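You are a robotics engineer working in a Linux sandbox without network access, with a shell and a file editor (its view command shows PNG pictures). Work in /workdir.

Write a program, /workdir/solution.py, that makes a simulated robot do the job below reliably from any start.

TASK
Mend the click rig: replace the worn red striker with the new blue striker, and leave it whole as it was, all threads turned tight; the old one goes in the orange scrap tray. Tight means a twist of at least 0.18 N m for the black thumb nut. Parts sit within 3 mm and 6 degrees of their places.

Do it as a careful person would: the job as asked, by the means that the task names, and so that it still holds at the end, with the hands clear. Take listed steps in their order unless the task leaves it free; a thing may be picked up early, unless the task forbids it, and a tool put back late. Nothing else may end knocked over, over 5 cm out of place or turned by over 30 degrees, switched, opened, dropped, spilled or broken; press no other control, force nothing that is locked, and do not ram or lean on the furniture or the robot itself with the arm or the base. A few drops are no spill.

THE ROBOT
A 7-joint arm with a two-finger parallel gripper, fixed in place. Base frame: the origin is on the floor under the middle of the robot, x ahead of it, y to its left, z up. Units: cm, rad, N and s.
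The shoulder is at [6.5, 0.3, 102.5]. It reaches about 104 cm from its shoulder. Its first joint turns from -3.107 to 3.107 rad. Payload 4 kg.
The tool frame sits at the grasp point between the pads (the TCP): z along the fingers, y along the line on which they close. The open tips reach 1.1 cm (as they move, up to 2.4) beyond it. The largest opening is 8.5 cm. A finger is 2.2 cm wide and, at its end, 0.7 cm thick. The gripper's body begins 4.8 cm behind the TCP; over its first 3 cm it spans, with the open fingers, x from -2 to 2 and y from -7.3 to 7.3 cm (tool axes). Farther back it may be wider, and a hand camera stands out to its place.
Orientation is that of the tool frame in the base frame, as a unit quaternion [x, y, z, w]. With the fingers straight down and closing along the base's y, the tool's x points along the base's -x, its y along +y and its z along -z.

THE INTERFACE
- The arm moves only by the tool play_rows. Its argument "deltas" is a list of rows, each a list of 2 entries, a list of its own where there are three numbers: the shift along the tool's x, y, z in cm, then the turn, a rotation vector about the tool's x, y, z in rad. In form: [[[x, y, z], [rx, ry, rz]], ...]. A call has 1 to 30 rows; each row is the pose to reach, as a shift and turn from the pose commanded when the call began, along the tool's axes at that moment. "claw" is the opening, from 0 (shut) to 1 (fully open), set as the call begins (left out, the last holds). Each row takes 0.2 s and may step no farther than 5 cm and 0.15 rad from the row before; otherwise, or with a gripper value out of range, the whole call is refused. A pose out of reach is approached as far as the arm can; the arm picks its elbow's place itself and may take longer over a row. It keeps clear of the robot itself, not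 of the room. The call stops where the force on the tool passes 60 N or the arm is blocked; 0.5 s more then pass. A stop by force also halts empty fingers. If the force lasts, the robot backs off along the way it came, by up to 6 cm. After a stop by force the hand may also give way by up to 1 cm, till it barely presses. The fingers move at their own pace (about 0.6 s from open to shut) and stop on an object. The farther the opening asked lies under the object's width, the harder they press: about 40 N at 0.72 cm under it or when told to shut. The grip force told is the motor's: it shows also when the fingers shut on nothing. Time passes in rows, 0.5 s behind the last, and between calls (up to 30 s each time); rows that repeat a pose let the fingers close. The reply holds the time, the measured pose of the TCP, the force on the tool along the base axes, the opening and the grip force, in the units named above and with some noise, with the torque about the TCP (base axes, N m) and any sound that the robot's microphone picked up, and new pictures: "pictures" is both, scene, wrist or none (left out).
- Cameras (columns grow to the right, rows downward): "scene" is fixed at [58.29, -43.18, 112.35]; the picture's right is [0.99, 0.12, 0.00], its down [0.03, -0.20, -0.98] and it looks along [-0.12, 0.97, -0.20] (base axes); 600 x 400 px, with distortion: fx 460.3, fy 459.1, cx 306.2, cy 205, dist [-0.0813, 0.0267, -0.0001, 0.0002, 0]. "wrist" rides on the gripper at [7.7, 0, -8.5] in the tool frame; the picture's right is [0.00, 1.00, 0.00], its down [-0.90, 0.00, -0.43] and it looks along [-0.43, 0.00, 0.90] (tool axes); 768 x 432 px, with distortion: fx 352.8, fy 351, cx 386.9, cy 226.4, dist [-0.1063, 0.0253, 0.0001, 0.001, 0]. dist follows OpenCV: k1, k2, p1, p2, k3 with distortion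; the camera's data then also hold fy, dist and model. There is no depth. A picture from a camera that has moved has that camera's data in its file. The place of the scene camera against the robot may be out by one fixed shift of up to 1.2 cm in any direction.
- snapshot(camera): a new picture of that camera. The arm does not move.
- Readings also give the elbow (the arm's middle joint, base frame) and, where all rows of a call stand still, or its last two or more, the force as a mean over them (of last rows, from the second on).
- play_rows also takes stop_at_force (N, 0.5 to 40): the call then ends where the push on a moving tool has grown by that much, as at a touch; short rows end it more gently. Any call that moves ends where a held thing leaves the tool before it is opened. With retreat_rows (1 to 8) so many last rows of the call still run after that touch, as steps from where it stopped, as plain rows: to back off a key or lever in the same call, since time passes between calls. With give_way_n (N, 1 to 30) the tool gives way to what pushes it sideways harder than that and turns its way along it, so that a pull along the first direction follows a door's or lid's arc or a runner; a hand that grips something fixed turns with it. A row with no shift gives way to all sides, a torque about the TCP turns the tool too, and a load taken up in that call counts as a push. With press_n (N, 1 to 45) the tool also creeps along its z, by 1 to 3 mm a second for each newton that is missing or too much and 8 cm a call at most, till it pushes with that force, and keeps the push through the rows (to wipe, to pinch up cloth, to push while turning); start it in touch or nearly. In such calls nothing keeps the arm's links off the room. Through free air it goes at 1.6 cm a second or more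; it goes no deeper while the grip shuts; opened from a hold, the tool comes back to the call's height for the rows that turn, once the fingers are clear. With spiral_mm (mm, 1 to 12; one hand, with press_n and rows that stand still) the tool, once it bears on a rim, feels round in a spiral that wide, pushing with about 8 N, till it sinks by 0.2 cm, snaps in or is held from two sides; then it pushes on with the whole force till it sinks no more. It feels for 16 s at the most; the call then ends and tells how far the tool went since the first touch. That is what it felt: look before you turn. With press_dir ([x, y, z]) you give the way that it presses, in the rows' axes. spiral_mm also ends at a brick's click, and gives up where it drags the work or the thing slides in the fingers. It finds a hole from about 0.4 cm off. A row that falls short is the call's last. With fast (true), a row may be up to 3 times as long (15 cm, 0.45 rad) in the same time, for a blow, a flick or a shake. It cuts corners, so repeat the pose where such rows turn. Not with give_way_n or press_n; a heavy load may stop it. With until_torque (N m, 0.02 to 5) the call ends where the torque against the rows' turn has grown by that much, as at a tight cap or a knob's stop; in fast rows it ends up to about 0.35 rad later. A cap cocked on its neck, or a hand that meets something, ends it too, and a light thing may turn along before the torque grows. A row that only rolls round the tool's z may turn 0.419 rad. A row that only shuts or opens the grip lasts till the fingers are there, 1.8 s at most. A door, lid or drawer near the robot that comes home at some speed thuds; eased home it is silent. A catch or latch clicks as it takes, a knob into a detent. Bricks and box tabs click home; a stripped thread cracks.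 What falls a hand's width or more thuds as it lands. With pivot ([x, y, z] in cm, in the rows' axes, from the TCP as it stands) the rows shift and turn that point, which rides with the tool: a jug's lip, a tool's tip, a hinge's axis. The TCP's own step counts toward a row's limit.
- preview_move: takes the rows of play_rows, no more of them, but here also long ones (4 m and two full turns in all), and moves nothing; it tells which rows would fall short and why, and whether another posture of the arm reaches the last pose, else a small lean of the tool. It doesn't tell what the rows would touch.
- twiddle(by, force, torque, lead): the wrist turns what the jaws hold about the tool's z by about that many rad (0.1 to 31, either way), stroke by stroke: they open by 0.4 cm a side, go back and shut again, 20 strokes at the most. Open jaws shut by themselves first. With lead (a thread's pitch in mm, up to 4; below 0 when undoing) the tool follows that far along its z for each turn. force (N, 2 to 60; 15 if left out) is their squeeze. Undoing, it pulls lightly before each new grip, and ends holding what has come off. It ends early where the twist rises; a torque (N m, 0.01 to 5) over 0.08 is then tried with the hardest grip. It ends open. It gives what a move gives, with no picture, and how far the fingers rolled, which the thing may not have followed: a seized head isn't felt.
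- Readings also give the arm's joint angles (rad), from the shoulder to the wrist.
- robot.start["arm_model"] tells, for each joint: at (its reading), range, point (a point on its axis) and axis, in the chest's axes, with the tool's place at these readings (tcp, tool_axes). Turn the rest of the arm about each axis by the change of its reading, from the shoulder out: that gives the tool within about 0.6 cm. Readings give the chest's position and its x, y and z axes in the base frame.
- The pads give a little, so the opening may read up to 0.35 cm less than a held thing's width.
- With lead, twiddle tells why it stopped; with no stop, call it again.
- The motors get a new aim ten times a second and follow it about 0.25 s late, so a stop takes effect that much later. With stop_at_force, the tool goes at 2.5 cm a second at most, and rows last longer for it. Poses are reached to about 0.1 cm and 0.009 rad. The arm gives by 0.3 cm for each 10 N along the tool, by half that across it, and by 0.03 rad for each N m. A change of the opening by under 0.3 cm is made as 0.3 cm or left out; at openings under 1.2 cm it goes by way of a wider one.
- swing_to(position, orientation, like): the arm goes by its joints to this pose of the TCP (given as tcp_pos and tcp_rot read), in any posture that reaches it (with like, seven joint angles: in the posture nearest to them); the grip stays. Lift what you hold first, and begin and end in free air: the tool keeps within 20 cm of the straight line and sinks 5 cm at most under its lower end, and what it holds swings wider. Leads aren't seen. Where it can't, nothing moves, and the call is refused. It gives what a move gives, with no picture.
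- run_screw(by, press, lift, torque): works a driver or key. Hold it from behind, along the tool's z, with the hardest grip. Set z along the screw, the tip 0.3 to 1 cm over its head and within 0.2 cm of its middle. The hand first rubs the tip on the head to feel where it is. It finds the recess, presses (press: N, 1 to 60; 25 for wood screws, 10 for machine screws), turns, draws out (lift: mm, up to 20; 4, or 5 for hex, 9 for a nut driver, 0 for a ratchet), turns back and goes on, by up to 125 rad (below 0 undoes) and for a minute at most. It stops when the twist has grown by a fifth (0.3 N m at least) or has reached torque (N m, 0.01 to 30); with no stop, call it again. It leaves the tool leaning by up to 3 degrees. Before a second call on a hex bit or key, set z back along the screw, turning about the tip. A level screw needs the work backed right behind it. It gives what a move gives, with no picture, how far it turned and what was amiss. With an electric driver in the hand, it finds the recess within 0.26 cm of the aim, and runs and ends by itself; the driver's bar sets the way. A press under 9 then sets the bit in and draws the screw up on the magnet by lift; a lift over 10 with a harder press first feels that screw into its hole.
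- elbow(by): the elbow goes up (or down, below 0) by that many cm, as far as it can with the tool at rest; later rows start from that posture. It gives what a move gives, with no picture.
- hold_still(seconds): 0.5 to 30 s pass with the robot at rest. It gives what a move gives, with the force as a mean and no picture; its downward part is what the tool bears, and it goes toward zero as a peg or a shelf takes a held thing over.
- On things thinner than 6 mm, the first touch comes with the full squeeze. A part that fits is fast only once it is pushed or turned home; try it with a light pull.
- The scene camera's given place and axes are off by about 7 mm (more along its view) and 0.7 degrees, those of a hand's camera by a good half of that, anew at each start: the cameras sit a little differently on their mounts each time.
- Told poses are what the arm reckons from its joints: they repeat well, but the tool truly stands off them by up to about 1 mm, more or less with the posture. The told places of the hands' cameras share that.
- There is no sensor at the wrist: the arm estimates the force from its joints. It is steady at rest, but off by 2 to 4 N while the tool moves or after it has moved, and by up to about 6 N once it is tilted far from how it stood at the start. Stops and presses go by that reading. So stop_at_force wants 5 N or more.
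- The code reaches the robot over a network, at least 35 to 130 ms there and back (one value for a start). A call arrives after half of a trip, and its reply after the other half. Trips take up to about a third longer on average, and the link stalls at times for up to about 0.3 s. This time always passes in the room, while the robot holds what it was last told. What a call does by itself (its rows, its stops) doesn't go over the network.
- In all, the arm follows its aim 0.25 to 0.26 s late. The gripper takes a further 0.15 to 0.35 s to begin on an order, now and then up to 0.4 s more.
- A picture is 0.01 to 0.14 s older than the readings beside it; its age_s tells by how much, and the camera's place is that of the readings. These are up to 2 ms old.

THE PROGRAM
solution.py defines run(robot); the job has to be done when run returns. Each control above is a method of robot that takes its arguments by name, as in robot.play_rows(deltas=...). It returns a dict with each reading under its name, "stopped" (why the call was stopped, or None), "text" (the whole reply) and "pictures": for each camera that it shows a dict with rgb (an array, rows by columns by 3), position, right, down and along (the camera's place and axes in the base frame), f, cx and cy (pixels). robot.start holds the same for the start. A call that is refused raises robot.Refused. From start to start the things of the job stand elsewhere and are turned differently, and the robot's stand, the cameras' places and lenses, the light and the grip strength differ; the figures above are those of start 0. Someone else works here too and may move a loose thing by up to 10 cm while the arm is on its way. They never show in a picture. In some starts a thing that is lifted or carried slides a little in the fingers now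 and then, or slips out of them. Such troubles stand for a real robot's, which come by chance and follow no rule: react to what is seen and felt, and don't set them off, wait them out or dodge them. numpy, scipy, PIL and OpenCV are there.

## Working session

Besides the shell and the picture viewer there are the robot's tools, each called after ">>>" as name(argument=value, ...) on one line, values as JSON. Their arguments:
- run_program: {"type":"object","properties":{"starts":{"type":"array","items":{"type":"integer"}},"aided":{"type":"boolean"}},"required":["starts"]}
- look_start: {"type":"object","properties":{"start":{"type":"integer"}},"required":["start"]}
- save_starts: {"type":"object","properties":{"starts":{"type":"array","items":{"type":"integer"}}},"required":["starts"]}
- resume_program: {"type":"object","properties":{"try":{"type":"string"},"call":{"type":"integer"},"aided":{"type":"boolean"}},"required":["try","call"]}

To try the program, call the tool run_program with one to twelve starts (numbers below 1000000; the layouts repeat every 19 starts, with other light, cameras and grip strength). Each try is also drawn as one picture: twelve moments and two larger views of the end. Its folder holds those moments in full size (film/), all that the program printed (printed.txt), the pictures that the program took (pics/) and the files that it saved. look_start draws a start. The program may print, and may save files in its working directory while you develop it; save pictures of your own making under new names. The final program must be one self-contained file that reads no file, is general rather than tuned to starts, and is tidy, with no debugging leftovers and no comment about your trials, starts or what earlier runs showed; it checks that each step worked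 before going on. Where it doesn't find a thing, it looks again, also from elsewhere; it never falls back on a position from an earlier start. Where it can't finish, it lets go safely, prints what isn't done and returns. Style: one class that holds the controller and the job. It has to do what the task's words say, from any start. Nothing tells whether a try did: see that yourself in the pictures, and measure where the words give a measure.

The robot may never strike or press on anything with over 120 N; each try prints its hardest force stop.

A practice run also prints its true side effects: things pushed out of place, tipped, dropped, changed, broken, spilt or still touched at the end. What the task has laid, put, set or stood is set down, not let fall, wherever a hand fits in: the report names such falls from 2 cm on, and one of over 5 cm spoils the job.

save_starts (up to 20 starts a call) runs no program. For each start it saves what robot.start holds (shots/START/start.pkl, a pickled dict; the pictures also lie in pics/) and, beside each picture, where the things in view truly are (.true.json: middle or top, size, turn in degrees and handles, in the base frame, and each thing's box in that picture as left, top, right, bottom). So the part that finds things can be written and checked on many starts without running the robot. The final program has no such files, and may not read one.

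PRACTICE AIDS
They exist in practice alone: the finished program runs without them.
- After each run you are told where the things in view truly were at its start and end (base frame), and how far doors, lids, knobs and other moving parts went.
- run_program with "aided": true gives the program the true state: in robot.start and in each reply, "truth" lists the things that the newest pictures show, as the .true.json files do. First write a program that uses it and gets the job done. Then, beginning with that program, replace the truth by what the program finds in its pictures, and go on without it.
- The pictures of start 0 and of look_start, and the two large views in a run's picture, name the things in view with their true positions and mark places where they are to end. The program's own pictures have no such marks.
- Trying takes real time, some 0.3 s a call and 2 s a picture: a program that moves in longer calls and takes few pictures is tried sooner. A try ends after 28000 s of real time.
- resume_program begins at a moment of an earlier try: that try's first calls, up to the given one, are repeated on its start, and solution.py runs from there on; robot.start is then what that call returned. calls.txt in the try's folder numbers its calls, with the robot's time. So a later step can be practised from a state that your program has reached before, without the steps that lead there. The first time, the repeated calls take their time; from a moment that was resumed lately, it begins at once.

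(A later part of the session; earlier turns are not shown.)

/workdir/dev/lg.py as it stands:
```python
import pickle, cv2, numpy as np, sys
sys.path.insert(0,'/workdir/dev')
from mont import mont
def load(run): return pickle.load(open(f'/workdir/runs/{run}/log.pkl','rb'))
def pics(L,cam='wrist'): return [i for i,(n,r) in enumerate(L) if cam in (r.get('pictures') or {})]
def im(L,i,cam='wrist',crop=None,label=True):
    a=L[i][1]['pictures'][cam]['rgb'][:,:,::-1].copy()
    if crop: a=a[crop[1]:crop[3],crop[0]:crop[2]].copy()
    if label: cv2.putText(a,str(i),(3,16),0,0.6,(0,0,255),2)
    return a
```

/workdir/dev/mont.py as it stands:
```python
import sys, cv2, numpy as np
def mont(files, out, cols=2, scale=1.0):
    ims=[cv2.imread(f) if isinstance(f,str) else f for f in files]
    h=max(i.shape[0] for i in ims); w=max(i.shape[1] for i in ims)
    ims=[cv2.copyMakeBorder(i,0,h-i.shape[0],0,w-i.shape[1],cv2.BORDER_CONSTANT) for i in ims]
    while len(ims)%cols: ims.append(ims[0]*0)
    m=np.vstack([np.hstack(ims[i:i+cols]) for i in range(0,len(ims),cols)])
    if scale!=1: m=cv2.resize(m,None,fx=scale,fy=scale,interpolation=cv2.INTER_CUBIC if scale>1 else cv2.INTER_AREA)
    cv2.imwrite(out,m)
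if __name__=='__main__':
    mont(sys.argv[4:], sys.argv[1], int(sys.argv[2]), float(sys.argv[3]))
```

```bash
cd /workdir; python3 -c "
import sys; sys.path.insert(0,'dev')
from lg import *
L=load('007_start14')
mont([im(L,i,crop=(234,0,534,432)) for i in [47,54,57,60,67,84,87,97,108,109,112,115,120,121,124,132,133,143,144,154,155]],'v/m.png',7,1)
L1=load('007_start1')
for i in (47,135,147): print([l for l in L1[i][1]['text'].split('\n')][-6:])
print(L[17][1]['text'])
print(L[14][1]['text'][-300:])
"
```

```text
['joint angles: [-0.447, 0.623, 0.005, 1.367, -0.003, 1.154, -1.115]', 'elbow: [27.91, -11.11, 136.7]', "joints allow a turn about the tool's z of: [2.618, -4.887]", 'chest position: [-0.01, 0.01, 102.48]', 'chest axes: [[1.0, 0.0, 0.0], [0.0, 1.0, 0.0], [0.0, 0.0, 1.0]]', 'stopped in row 5: the held thing left the tool; the commanded pose is now the measured one']
['joint angles: [-0.414, 0.661, 0.063, 1.417, -0.051, 1.068, -1.087]', 'elbow: [29.49, -10.91, 135.58]', "joints allow a turn about the tool's z of: [2.618, -4.887]", 'the tool went since the first touch: [0.04, 0.09, -0.08]', 'chest position: [-0.02, 0.01, 102.48]', 'chest axes: [[1.0, 0.0, 0.0001], [0.0, 1.0, 0.0], [-0.0001, 0.0, 1.0]]']
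['joint angles: [-0.428, 0.621, 0.054, 1.4, -0.038, 1.108, -1.086]', 'elbow: [28.11, -10.69, 136.69]', "joints allow a turn about the tool's z of: [2.618, -4.887]", 'the tool went since the first touch: [-0.21, -0.37, 0.02]', 'chest position: [-0.02, 0.02, 102.48]', 'chest axes: [[1.0, 0.0, 0.0001], [0.0, 1.0, -0.0001], [-0.0001, 0.0001, 1.0]]']
time: 235.3
tcp_pos: [53.97, -2.68, 93.65]
tcp_rot: [-0.168, 0.986, -0.004, 0.0]
force: [-0.7, 0.0, 2.7]
torque: [-0.03, -0.09, 0.0]
width: 2.81
finger_force: 31.6
joint angles: [-0.644, 0.745, -1.058, 1.532, 0.677, 1.265, 2.965]
elbow: [27.99, -17.61, 133.81]
chest position: [0.0, -0.01, 102.47]
chest axes: [[1.0, 0.0, 0.0], [0.0, 1.0, 0.0], [0.0, 0.0, 1.0]]
fingers rolled: -12.566
strokes: 5
stopped: it has come off its thread and is still held
.1, 0.04, 0.03]
width: 4.45
finger_force: 0.2
joint angles: [-0.037, 0.52, 0.035, 1.573, -0.019, 1.051, -1.492]
elbow: [26.89, -1.3, 139.01]
joints allow a turn about the tool's z of: [2.443, -5.411]
chest position: [0.0, -0.01, 102.47]
chest axes: [[1.0, 0.0, 0.0], [0.0, 1.0, 0.0], [0.0, 0.0, 1.0]]
```

View /workdir/v/m.png

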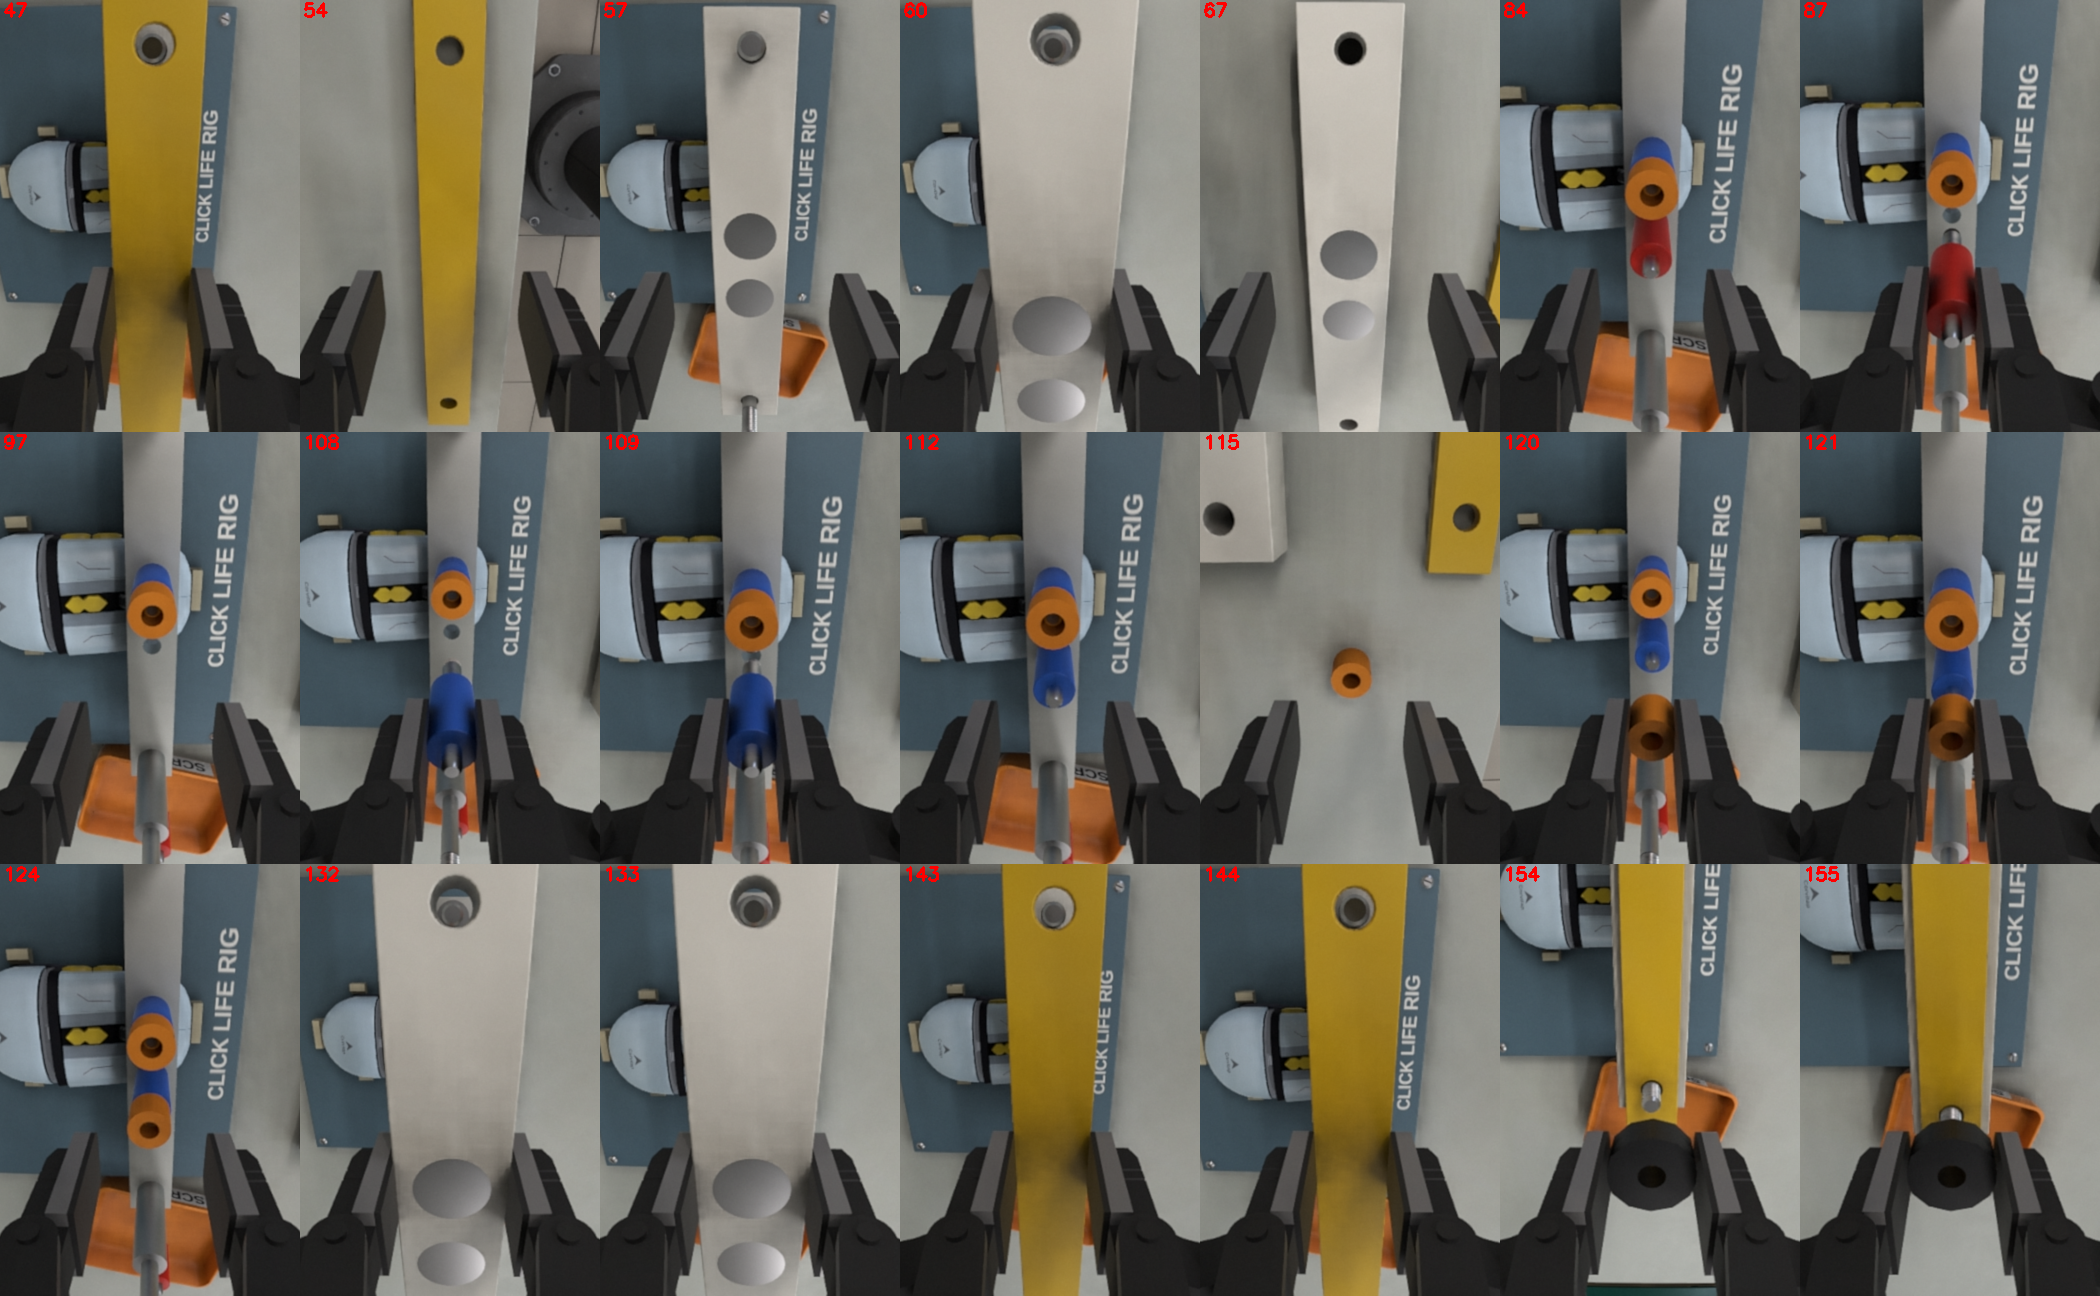

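```bash
cd /workdir; cat > dev/geo.py <<'EOF'
import pickle, cv2, numpy as np, json
from scipy.spatial.transform import Rotation as Rot
def proj(c, P):
    A = np.array([c['right'], c['down'], c['along']]); X = (np.asarray(P, float) - c['position']) @ A.T
    x, y = X[..., 0] / X[..., 2], X[..., 1] / X[..., 2]; k1, k2, p1, p2, k3 = c['dist']; r = x * x + y * y
    g = 1 + k1 * r + k2 * r * r
    return np.stack([c['cx'] + c['f'] * (x * g + 2 * p1 * x * y + p2 * (r + 2 * x * x)), c['cy'] + c['fy'] * (y * g + p1 * (r + 2 * y * y) + 2 * p2 * x * y)], -1)
def rigframe(s):
    t = json.load(open(f'/workdir/shots/{s}/pics/000_scene.true.json'))['things']
    b = [x for x in t if 'clamp bar' in x['name']][0]
    return np.array([*b['centre'][:2], 0]), Rot.from_euler('z', b['yaw'], degrees=True).as_matrix()
EOF
python3 - <<'EOF'
import sys; sys.path.insert(0,'dev')
from geo import *
from mont import mont
ims=[]
for s in (1,7,12,14):
    d=pickle.load(open(f'shots/{s}/start.pkl','rb')); c=d['pictures']['wrist']; o,Q=rigframe(s)
    xs=np.arange(-55,55,0.14); ys=np.arange(35,-35,-0.14); X,Y=np.meshgrid(xs,ys)
    P=np.stack([X,Y,X*0+75],-1)@Q.T+o; uv=proj(c,P).astype(np.float32)
    im=cv2.remap(c['rgb'][:,:,::-1],uv[...,0],uv[...,1],cv2.INTER_LINEAR)
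    for x in range(-50,51,10):
        u=int((x+55)/.14); cv2.line(im,(u,0),(u,499),(0,0,255),1); cv2.putText(im,str(x),(u+2,12),0,.4,(0,0,255))
    for y in range(-30,31,10):
        v=int((35-y)/.14); cv2.line(im,(0,v),(790,v),(0,0,255),1); cv2.putText(im,str(y),(2,v-2),0,.4,(0,0,255))
    ims.append(im)
mont(ims,'v/m.png',2,1)
for s in range(19):
    o,Q=rigframe(s); print(s,'shoulder in rig frame',(Q.T@(np.array([6,0,0])-o))[:2].round(1))
EOF
```

```text
0 shoulder in rig frame [-12.2 -54.8]
1 shoulder in rig frame [-21.5 -48. ]
2 shoulder in rig frame [-12.2 -54.8]
3 shoulder in rig frame [-21.5 -58. ]
4 shoulder in rig frame [-20.5 -59. ]
5 shoulder in rig frame [-20.5 -59. ]
6 shoulder in rig frame [-12.2 -54.8]
7 shoulder in rig frame [-12.2 -54.8]
8 shoulder in rig frame [-12.2 -54.8]
9 shoulder in rig frame [-12.2 -54.8]
10 shoulder in rig frame [  2.8 -59.8]
11 shoulder in rig frame [-12.2 -54.8]
12 shoulder in rig frame [ -7.3 -54.8]
13 shoulder in rig frame [-12.2 -54.8]
14 shoulder in rig frame [-11.5 -48. ]
15 shoulder in rig frame [-12.2 -54.8]
16 shoulder in rig frame [-20.7 -59.8]
17 shoulder in rig frame [-22.3 -59.8]
18 shoulder in rig frame [-20.5 -59. ]
```

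View /workdir/v/m.png

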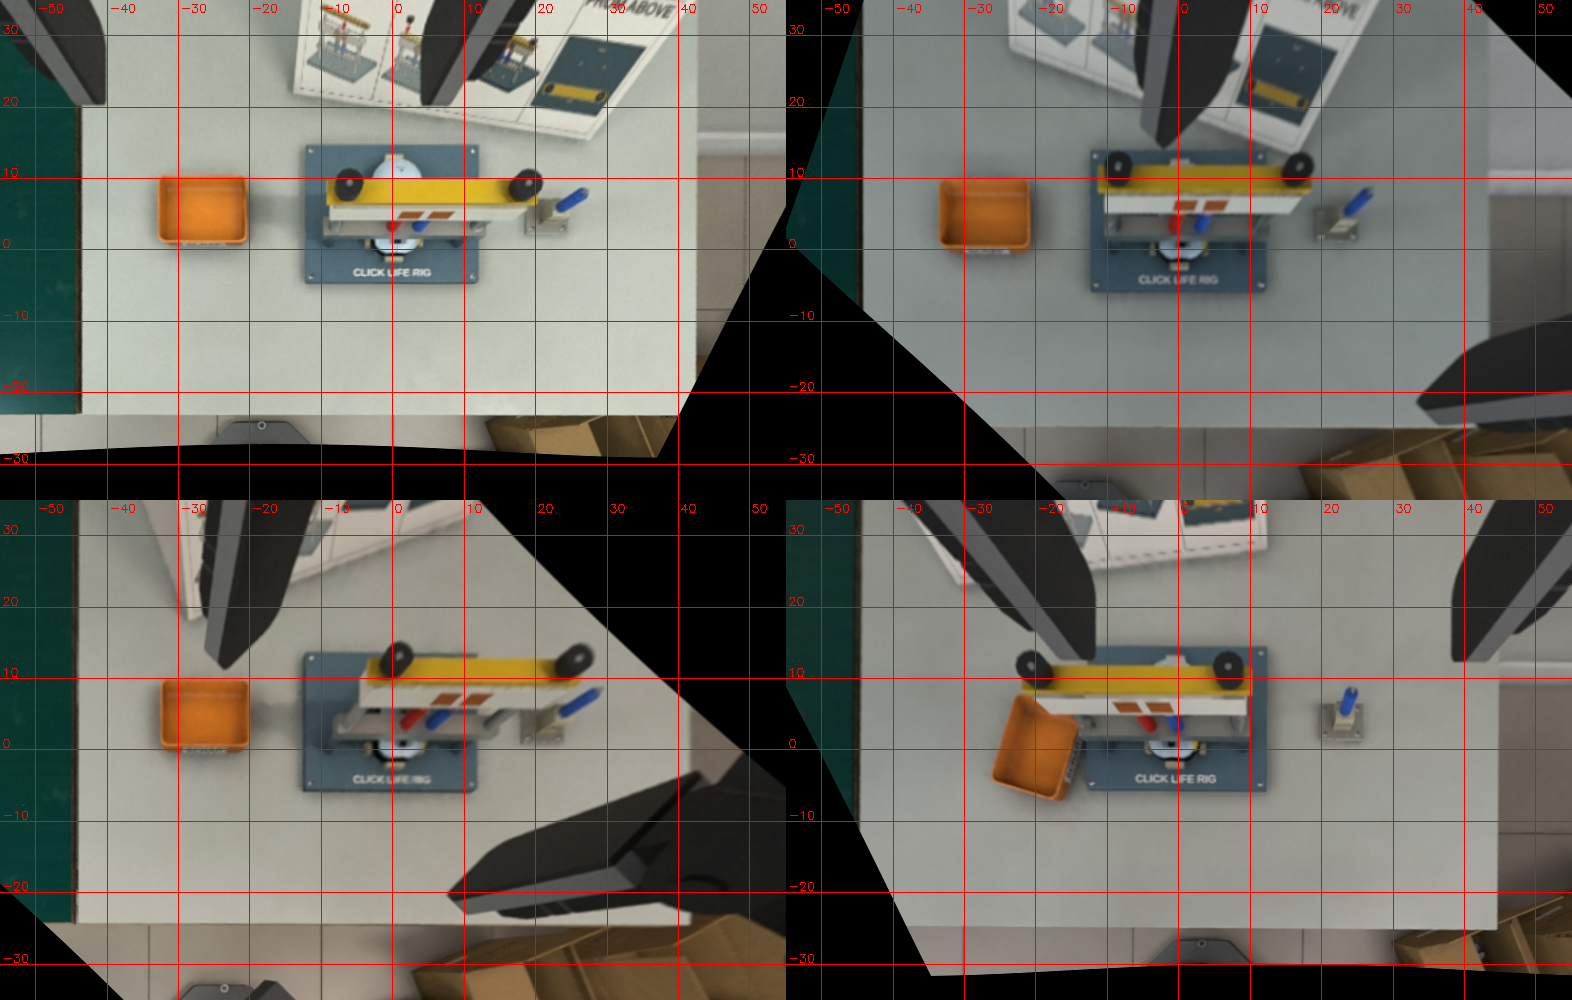

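```bash
cd /workdir; cat > dev/vis.py <<'EOF'
import cv2
import numpy as np
from types import SimpleNamespace
from scipy.optimize import least_squares
from scipy.spatial.transform import Rotation


# ---------------------------------------------------------------- frames

def frame(place=(0, 0, 0), turn=(0, 0, 0)):
    """A 4 x 4 frame from a place and a rotation vector."""
    T = np.eye(4)
    T[:3, :3] = Rotation.from_rotvec(turn).as_matrix()
    T[:3, 3] = place
    return T


def nudge(six):
    return frame(six[:3], six[3:6])


def spin(angle):
    return frame(turn=(0, 0, angle))


def inv(T):
    return np.linalg.inv(T)


def carry_points(T, points):
    return np.asarray(points, float) @ T[:3, :3].T + T[:3, 3]


def rotvec(T):
    return Rotation.from_matrix(T[:3, :3]).as_rotvec()


def heading(T):
    return np.arctan2(T[1, 0], T[0, 0])


def wrap(angle, period=2 * np.pi):
    return (angle + period / 2) % period - period / 2


def moved(T, shift):
    """T shifted along the base axes."""
    return frame(shift) @ T


# ---------------------------------------------------------------- shapes

def box(x, y, z):
    return np.array([(a, b, c) for a in x for b in y for c in z], float)


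def drum(radius, z, x=0.0, y=0.0):
    a = np.linspace(0, 2 * np.pi, 40, endpoint=False)
    return np.array([(x + radius * np.cos(t), y + radius * np.sin(t), h) for h in z for t in a])


def finger_reach(width):
    """How far the finger tips stand beyond the TCP at this opening."""
    return 2.4 + 5.7 * (np.sqrt(1 - (width / 11.4 - 0.104) ** 2) - 0.9946)


def finger_solids(width):
    tip, solids = finger_reach(width), []
    for side in (-1, 1):
        y = side * (width / 2 + np.array([0, 0.8, 1.5, 2.7]))
        solids.append(np.r_[box((-1.15, 1.15), y[:2], [tip]), box((-1.15, 1.15), y[[0, 2]], (tip - 1.2, tip - 4))])
        solids.append(np.r_[box((-1.5, 1.5), y[[0, 3]], [tip - 3.7]), box((-2, 2), (0, side * 7.3), [-4.8])])
    return solids


# ---------------------------------------------------------------- pictures

def make_view(picture):
    eye = np.eye(4)
    axes = np.array([picture['right'], picture['down'], picture['along']], float).T
    eye[:3, :3] = Rotation.from_matrix(axes).as_matrix()
    eye[:3, 3] = picture['position']
    lens = np.array([[picture['f'], 0, picture['cx']], [0, picture.get('fy', picture['f']), picture['cy']], [0, 0, 1]])
    rgb = cv2.GaussianBlur(picture['rgb'].astype(np.float32), (0, 0), 0.6)
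    return SimpleNamespace(rgb=rgb, told=eye, eye=eye, lens=lens, hand=[],
                           dist=np.array(picture.get('dist', np.zeros(5)), float))


def project(view, points, eye=None):
    eye = view.eye if eye is None else eye
    local = (np.asarray(points, float) - eye[:3, 3]) @ eye[:3, :3]
    depth = np.maximum(local[..., 2], 0.5)
    x, y = local[..., 0] / depth, local[..., 1] / depth
    k1, k2, p1, p2, k3 = view.dist
    r = np.minimum(x * x + y * y, 2.5)
    gain = 1 + r * (k1 + r * (k2 + r * k3))
    u = x * gain + 2 * p1 * x * y + p2 * (r + 2 * x * x)
    v = y * gain + 2 * p2 * x * y + p1 * (r + 2 * y * y)
    return np.stack([u * view.lens[0, 0] + view.lens[0, 2], v * view.lens[1, 1] + view.lens[1, 2]], -1)


def on_level(view, pixels, z):
    """Where the rays of these pixels meet the level plane at height z."""
    flat = cv2.undistortPoints(np.asarray(pixels, float).reshape(-1, 1, 2), view.lens, view.dist)[:, 0]
    rays = np.c_[flat, np.ones(len(flat))] @ view.eye[:3, :3].T
    return view.eye[:3, 3] + rays * ((z - view.eye[2, 3]) / np.minimum(rays[:, 2], -1e-3))[:, None]


def sample(image, pixels):
    grid = pixels.reshape(len(pixels), -1, 2).astype(np.float32)
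    values = cv2.remap(image, grid[..., 0], grid[..., 1], cv2.INTER_LINEAR, borderMode=cv2.BORDER_REPLICATE)
    return values.reshape(pixels.shape[:-1] + image.shape[2:])


def ramp(value, low, high):
    return np.clip((value - low) / (high - low), 0, 1)


def likeness(rgb, colour):
    """How well pixels fit a colour's name, from 0 to 1."""
    r, g, b = rgb[..., 0], rgb[..., 1], rgb[..., 2]
    top = rgb.max(-1) + 6
    warm, hue = ramp((r - b) / top, 0.42, 0.6), (g - b) / np.maximum(r - b, 1)
    if colour == 'yellow':
        return warm * ramp(hue, 0.58, 0.68)
    if colour == 'orange':
        return warm * ramp(hue, 0.14, 0.24) * ramp(hue, 0.64, 0.55)
    if colour == 'red':
        return warm * ramp(hue, 0.22, 0.12)
    if colour == 'blue':
        return ramp((b - r) / top, 0.4, 0.55) * ramp((b - g) / top, 0.25, 0.38)
    if colour == 'slate':
        return ramp((b - r) / top, 0.08, 0.2) * ramp((b - g) / top, 0.34, 0.24) * ramp(top, 190, 160)
    if colour == 'black':
        return ramp(top, 105, 75) * ramp((top - rgb.min(-1)) / top, 0.5, 0.35)
    return np.ones_like(r)


def covered(view, solids, margin=3):
    """Mask of the pixels behind these convex solids (base frame)."""
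    mask = np.zeros(view.rgb.shape[:2], np.uint8)
    for solid in solids:
        ends = np.linspace(0, 1, 5)[:, None, None, None]
        dense = (solid[:, None] * ends + solid[None] * (1 - ends)).reshape(-1, 3) if len(solid) < 20 else solid
        pixels = np.clip(project(view, dense), -3000, 3000).astype(np.int32)
        cv2.fillConvexPoly(mask, cv2.convexHull(pixels), 1)
    if margin > 0:
        return cv2.dilate(mask, np.ones((2 * margin + 1,) * 2, np.uint8)) > 0
    return cv2.erode(mask, np.ones((1 - 2 * margin,) * 2, np.uint8)) > 0


def outline(view, pose, solid, hidden, spacing=4.0):
    """Visible points on a convex solid's outline (in its own frame), and their outward normals."""
    local = carry_points(inv(view.eye) @ pose, solid)
    flat = view.lens[0, 0] * local[:, :2] / np.maximum(local[:, 2:], 0.5)
    ring = cv2.convexHull(flat.astype(np.float32), returnPoints=False)[:, 0]
    ring = np.r_[ring, ring[0]]
    run = np.r_[0, np.cumsum(np.linalg.norm(np.diff(flat[ring], axis=0), axis=1))]
    at = np.linspace(0, run[-1], int(np.clip(run[-1] / spacing, 16, 240)), endpoint=False)
    points, ahead = (np.stack([np.interp(a, run, solid[ring, k]) for k in range(3)], 1) for a in (at, at + 0.2))
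    pixels = project(view, carry_points(pose, points))
    along = project(view, carry_points(pose, ahead)) - pixels
    normals = along[:, ::-1] * (1, -1) / np.maximum(np.linalg.norm(along, axis=1), 1e-9)[:, None]
    size = np.array(hidden.shape[::-1])
    keep = np.all((pixels > 3) & (pixels < size - 4), axis=1)
    keep[keep] = ~hidden[pixels[keep, 1].astype(int), pixels[keep, 0].astype(int)]
    return points[keep], normals[keep]


def edge_strength(inner, outer, colour):
    """How strongly two colours, from either side of an outline, speak for a thing's edge."""
    if colour == 'hole':
        return ramp((outer - inner).mean(-1), 0, 40)
    step = ramp(np.linalg.norm(outer - inner, axis=-1), 3, 40)
    if colour == 'white':
        return step * ramp((inner - outer).mean(-1), -12, 4)
    return step * likeness(inner, colour) * (1 - 0.9 * likeness(outer, colour))


def find_edges(view, pixels, normals, colour, reach):
    """Offsets along the normals to the thing's edge, finer than a pixel, and their weights."""
    t = np.arange(-reach - 2.5, reach + 2.6, 0.5)
    line = pixels[:, None] + t[None, :, None] * normals[:, None]
    side = normals[:, None, ::-1] * (1, -1)
    colours = (sample(view.rgb, line - side) + sample(view.rgb, line) + sample(view.rgb, line + side)) / 3
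    strength = edge_strength(colours[:, :-10], colours[:, 10:], colour)
    slope = np.linalg.norm(colours[:, 7:-3] - colours[:, 3:-7], axis=-1)
    best = np.argmax(strength * np.sqrt(slope) * (1 - 0.3 * np.abs(t[5:-5]) / reach), axis=1)
    rows = np.arange(len(pixels))
    window = colours[rows[:, None], best[:, None] + np.arange(11)]
    step = window[:, -1] - window[:, 0]
    share = np.einsum('ntc,nc->nt', window - window[:, :1], step) / np.maximum((step ** 2).sum(1), 1)[:, None]
    return t[best + 10] - 0.5 * (np.clip(share, -0.2, 1.2).sum(1) - 0.5), strength[rows, best]


def fit(views, pose, shape, freedom, blockers=(), lens_freedom=None, reaches=(8, 4, 2.5)):
    """Refine a thing's pose on its outlines in the views.

    freedom: how far the pose may be out (three shifts, three turns, in its own frame).
    lens_freedom: the same for the camera on its mount, which is then fitted too.
    """
    sigma = np.r_[freedom, np.zeros(6) if lens_freedom is None else lens_freedom].astype(float)
    free = sigma > 0
    x, eyes = np.zeros(12), [view.eye for view in views]
    views = [SimpleNamespace(**vars(view)) for view in views]

    def misfit(values):
        y = np.zeros(12)
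        y[free] = values
        at, fix = pose @ nudge(y), nudge(y[6:])
        return np.concatenate([((project(views[k], carry_points(at, points), eyes[k] @ fix) - goal) * normals).sum(1)
                               for k, points, normals, goal, _ in marks])

    for reach in reaches:
        at, marks = pose @ nudge(x), []
        for k, view in enumerate(views):
            view.eye = eyes[k] @ nudge(x[6:])
            hidden = covered(view, list(view.hand) + list(blockers))
            for solid, colour in shape:
                points, normals = outline(view, at, solid, hidden) if colour else ([], [])
                if len(points):
                    pixels = project(view, carry_points(at, points))
                    offset, weight = find_edges(view, pixels, normals, colour, reach)
                    marks.append((k, points, normals, pixels + offset[:, None] * normals, weight))
                if np.ptp(solid[:, 2]) > 0:
                    hidden = hidden | covered(view, [carry_points(at, solid)])
        if not marks:
            return SimpleNamespace(pose=pose, fix=np.eye(4), match=0.0, count=0)
        weight, scale = np.concatenate([mark[4] for mark in marks]), reach / 4
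        for _ in range(4):
            trust = np.sqrt(weight / (1 + (misfit(x[free]) / scale) ** 2))
            x[free] = least_squares(lambda v: np.r_[trust * misfit(v), v / sigma[free]], x[free], x_scale=sigma[free],
                                    method='lm', max_nfev=40).x
    good = (np.abs(misfit(x[free])) < 1.2) & (weight > 0.2)
    return SimpleNamespace(pose=pose @ nudge(x), fix=nudge(x[6:]), match=good.mean(), count=good.sum(), marks=marks, res=misfit(x[free]), weight=weight)
EOF
cat > dev/tv.py <<'EOF'
import sys; sys.path.insert(0,'/workdir/dev')
from vis import *
from lg import load, pics, mont
from geo import rigframe
np.set_printoptions(precision=3, suppress=True, linewidth=170)
def toolof(r):
    T=np.eye(4); T[:3,:3]=Rotation.from_quat(r['tcp_rot']).as_matrix(); T[:3,3]=r['tcp_pos']; return T
def V(L,i,fix=None):
    r=L[i][1]; v=make_view(r['pictures']['wrist']); v.tool=toolof(r); v.width=r['width']
    v.hand=[carry_points(v.tool,s) for s in finger_solids(r['width'])]
    if fix is not None: v.eye=v.told@fix
    return v
def rig(s):
    o,Q=rigframe(s%19); T=np.eye(4); T[:3,:3]=Q; T[:3,3]=o+[0,0,75]; return T
def draw(v,items,k=2,crop=None,hand=True,label=None):
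    im=cv2.resize(np.clip(v.rgb[:,:,::-1],0,255).astype(np.uint8),None,fx=k,fy=k,interpolation=cv2.INTER_CUBIC)
    none=np.zeros(v.rgb.shape[:2],bool)
    if hand: items=list(items)+[(np.eye(4),[(s,'h') for s in v.hand])]
    for pose,shape in items:
        for solid,c in shape:
            p,n=outline(v,pose,solid,none)
            if len(p):
                for u in project(v,carry_points(pose,p)): cv2.circle(im,(int((u[0]+.5)*k),int((u[1]+.5)*k)),1,(255,0,255) if c!='h' else (0,255,0),-1)
    if crop: im=im[crop[1]*k:crop[3]*k,crop[0]*k:crop[2]*k].copy()
    if label is not None: cv2.putText(im,str(label),(3,16),0,0.6,(0,0,255),2)
    return im
EOF
python3 - <<'EOF'
import sys; sys.path.insert(0,'/workdir/dev')
from tv import *
import time
def shape(x=12,y0=-6,y1=13,h=1.2):
    return [(drum(1.42,(15.0,16.2),x=a),'black') for a in (-8.8,8.8)]+[(box((-10.8,10.8),(-1.2,1.2),(14,14.6)),'yellow'),(box((-10.1,10.1),(-1.6,1.6),(11.4,14)),None),(box((-10.5,10.5),(-1.5,1.5),(4,11.4)),None),(box((-x,x),(y0,y1),(0,h)),'slate')]
for run,s in (('007_start14',14),('007_start1',1),('007_start4',4)):
    L=load(run); vs=[V(L,i) for i in (2,4,6,8,10)]
    t=time.time(); f=fit(vs,rig(s),shape(),[1,1,0,0,0,.05],lens_freedom=[.5,.5,.5,.01,.01,.01],reaches=(14,8,4,2.5))
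    d=inv(rig(s))@f.pose; print(run,d[:3,3],rotvec(d),'fix',f.fix[:3,3],rotvec(f.fix),f.match,f.count,time.time()-t)
    if s==14:
        for v in vs: v.eye=v.told@f.fix
        mont([draw(v,[(f.pose,shape())]) for v in (vs[0],vs[3])],'v/m.png',1,1)
EOF
```

```text
007_start14 [0.123 0.071 0.   ] [0.    0.    0.002] fix [-0.48   0.06   1.531] [-0.005  0.028  0.001] 0.5979318734793188 983 0.6543660163879395
007_start1 [0.006 0.003 0.   ] [0.    0.    0.014] fix [-1.114 -0.437 -0.9  ] [ 0.001  0.036 -0.001] 0.6196603190941843 1204 0.5807201862335205
007_start4 [-0.001 -0.017  0.   ] [0.    0.    0.007] fix [-0.959  0.084 -0.149] [-0.004  0.028  0.005] 0.5740845070422536 1019 0.5788710117340088
```

View /workdir/v/m.png

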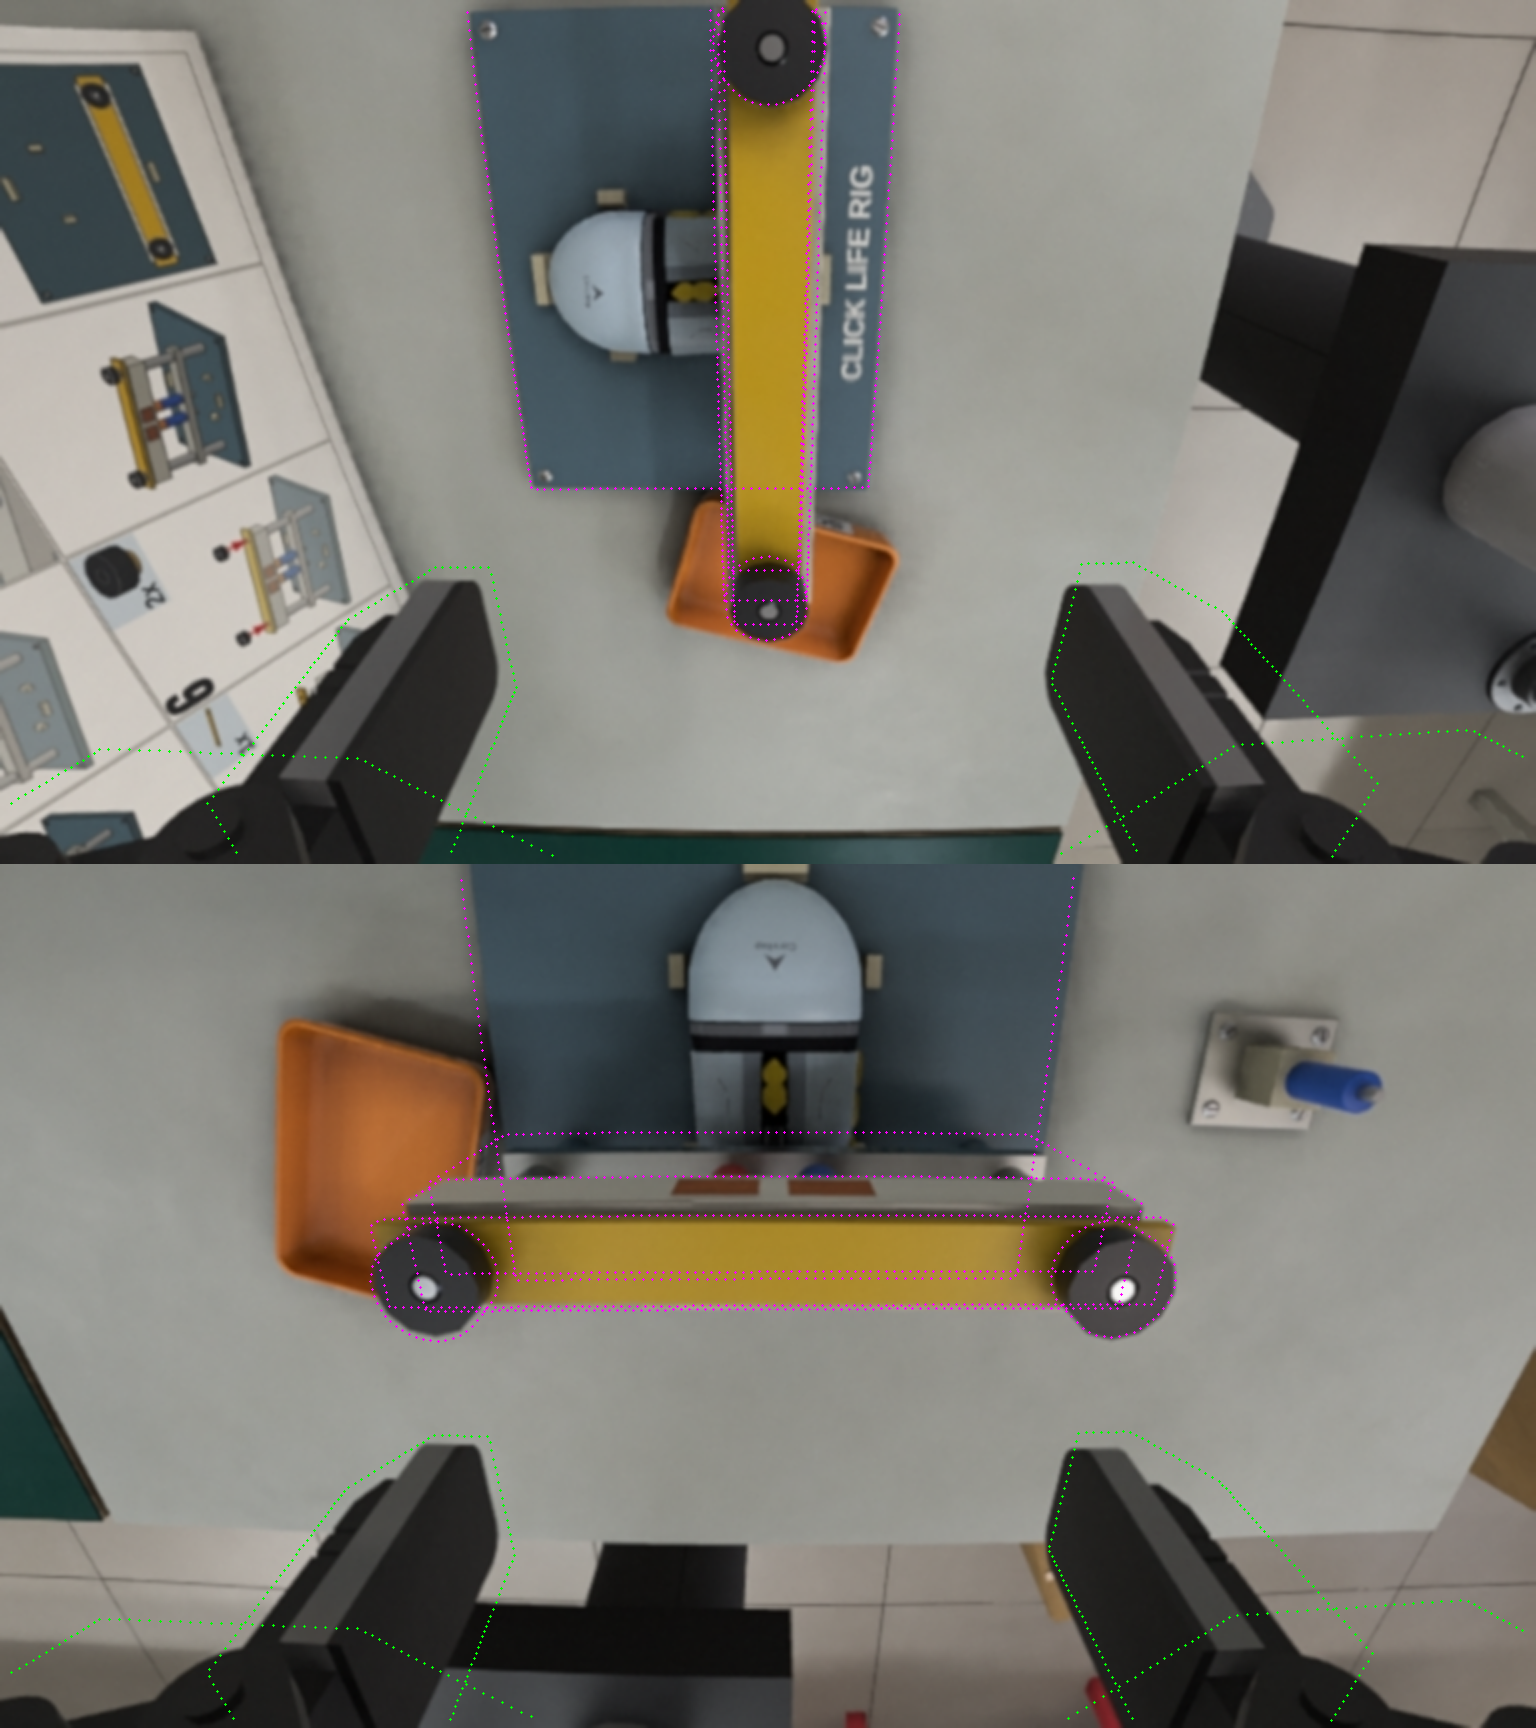

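```bash
cd /workdir; cat >> dev/tv.py <<'EOF'
def joint(sets, shapefn, p0, psig, freedom, lens, reaches=(12,8,4,2.5,2.5), gamma=1):
    """sets: list of (views, pose). shape params shared"""
    p=np.array(p0,float); n=len(p); X=np.zeros((len(sets),12)); sig=np.r_[freedom,lens]+1e-7
    eyes=[[v.eye.copy() for v in vs] for vs,_ in sets]
    for reach in reaches:
        marks=[]
        sh=shapefn(*p); dsh=[shapefn(*(p+0.01*np.eye(n)[j])) for j in range(n)]
        for si,(vs,pose) in enumerate(sets):
            for k,v in enumerate(vs):
                at=(pose[k] if isinstance(pose,list) else pose)@nudge(X[si])
                v.eye=eyes[si][k]@nudge(X[si,6:]); hid=covered(v,v.hand)
                for j,(solid,c) in enumerate(sh):
                    if c:
                        pts,nr=outline(v,at,solid,hid)
                        if len(pts):
                            A=np.c_[solid,np.ones(len(solid))]
                            J=np.stack([np.c_[pts,np.ones(len(pts))]@np.linalg.lstsq(A,(d[j][0]-solid)/0.01,rcond=None)[0] for d in dsh],-1)
                            px=project(v,carry_points(at,pts)); o,w=find_edges(v,px,nr,c,reach)
                            marks.append((si,k,pts,J,nr,px+o[:,None]*nr,w,c))
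                    if np.ptp(solid[:,2])>0: hid=hid|covered(v,[carry_points(at,solid)])
        def mis(z):
            dp=z[:n]-p; Y=z[n:].reshape(-1,12); N=[(nudge(y),nudge(y[6:])) for y in Y]
            return np.concatenate([((project(sets[si][0][k],carry_points((sets[si][1][k] if isinstance(sets[si][1],list) else sets[si][1])@N[si][0],pts+J@dp),eyes[si][k]@N[si][1])-g)*nr).sum(1) for si,k,pts,J,nr,g,w,c in marks])
        w=np.concatenate([m[6] for m in marks]); z=np.r_[p,X.ravel()]; S=np.r_[psig,np.tile(sig,len(sets))]; z0=np.r_[p0,X.ravel()*0]
        for _ in range(3):
            t=np.sqrt(w/(1+(mis(z)/(reach/4))**2)); z=least_squares(lambda z:np.r_[t*mis(z),(z-z0)/S],z,x_scale=S,method='lm').x
        res=mis(z); p=z[:n].copy(); X=z[n:].reshape(-1,12)
    cs=np.concatenate([[m[7]]*len(m[2]) for m in marks])
    print('params',p,{c:(round(np.median(np.abs(res[(cs==c)&(w>.2)])),2),round(((np.abs(res)<1.2)&(w>.2))[cs==c].mean(),2)) for c in set(cs)})
    for x in X: print('   ',x[:3],x[3:6]*1000,'fix',x[6:9],x[9:]*1000)
    for si,(vs,pose) in enumerate(sets):
        for k,v in enumerate(vs): v.eye=eyes[si][k]@nudge(X[si,6:])
    return p,X
EOF
python3 - <<'EOF'
import sys; sys.path.insert(0,'/workdir/dev')
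from tv import *
def shape(x,y0,y1,h,r,k0,bx,by):
    return [(drum(r,(k0,16.2),x=a),'black') for a in (-8.8,8.8)]+[(box((-bx,bx),(-by,by),(14,14.6)),'yellow'),(box((-10.1,10.1),(-1.6,1.6),(11.4,14)),None),(box((-10.5,10.5),(-1.5,1.5),(4,11.4)),None),(box((-x,x),(y0,y1),(0,h)),'slate')]
sets=[]
for run,s in (('007_start14',14),('007_start1',1),('007_start4',4)):
    L=load(run); sets.append(([V(L,i) for i in (2,4,6,8,10,13)],rig(s)))
p,X=joint(sets,shape,[11.5,-5.5,13,1.2,1.42,15,10.8,1.2],[1]*8,[1,1,0,0,0,.05],[.5,.5,.5,.01,.01,.01],reaches=(14,14,8,4,2.5,2.5))
import pickle; pickle.dump([nudge(x[6:]) for x in X],open('dev/fix.pkl','wb'))
vs=sets[1][0]
mont([draw(v,[(sets[1][1]@nudge(X[1]),[s for s in shape(*p) if s[1]])],crop=(134,0,634,432)) for v in (vs[0],vs[4])],'v/m.png',2,1)
EOF
```

```text
params [12.034 -5.481 13.574  1.031  1.354 15.033 10.777  1.177] {np.str_('slate'): (np.float64(0.15), np.float64(0.94)), np.str_('yellow'): (np.float64(0.12), np.float64(0.96)), np.str_('black'): (np.float64(0.28), np.float64(0.82))}
    [0.038 0.067 0.   ] [ 0.    -0.     0.497] fix [-0.013  0.09   1.559] [-2.712  3.817 -7.404]
    [ 0.007  0.006 -0.   ] [0.    0.    1.072] fix [-0.425 -0.517 -0.806] [ 0.985  3.748 -2.043]
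    [ 0.001 -0.013  0.   ] [-0.     0.     0.895] fix [-0.387 -0.003 -0.114] [-5.114  0.771 -1.234]
```

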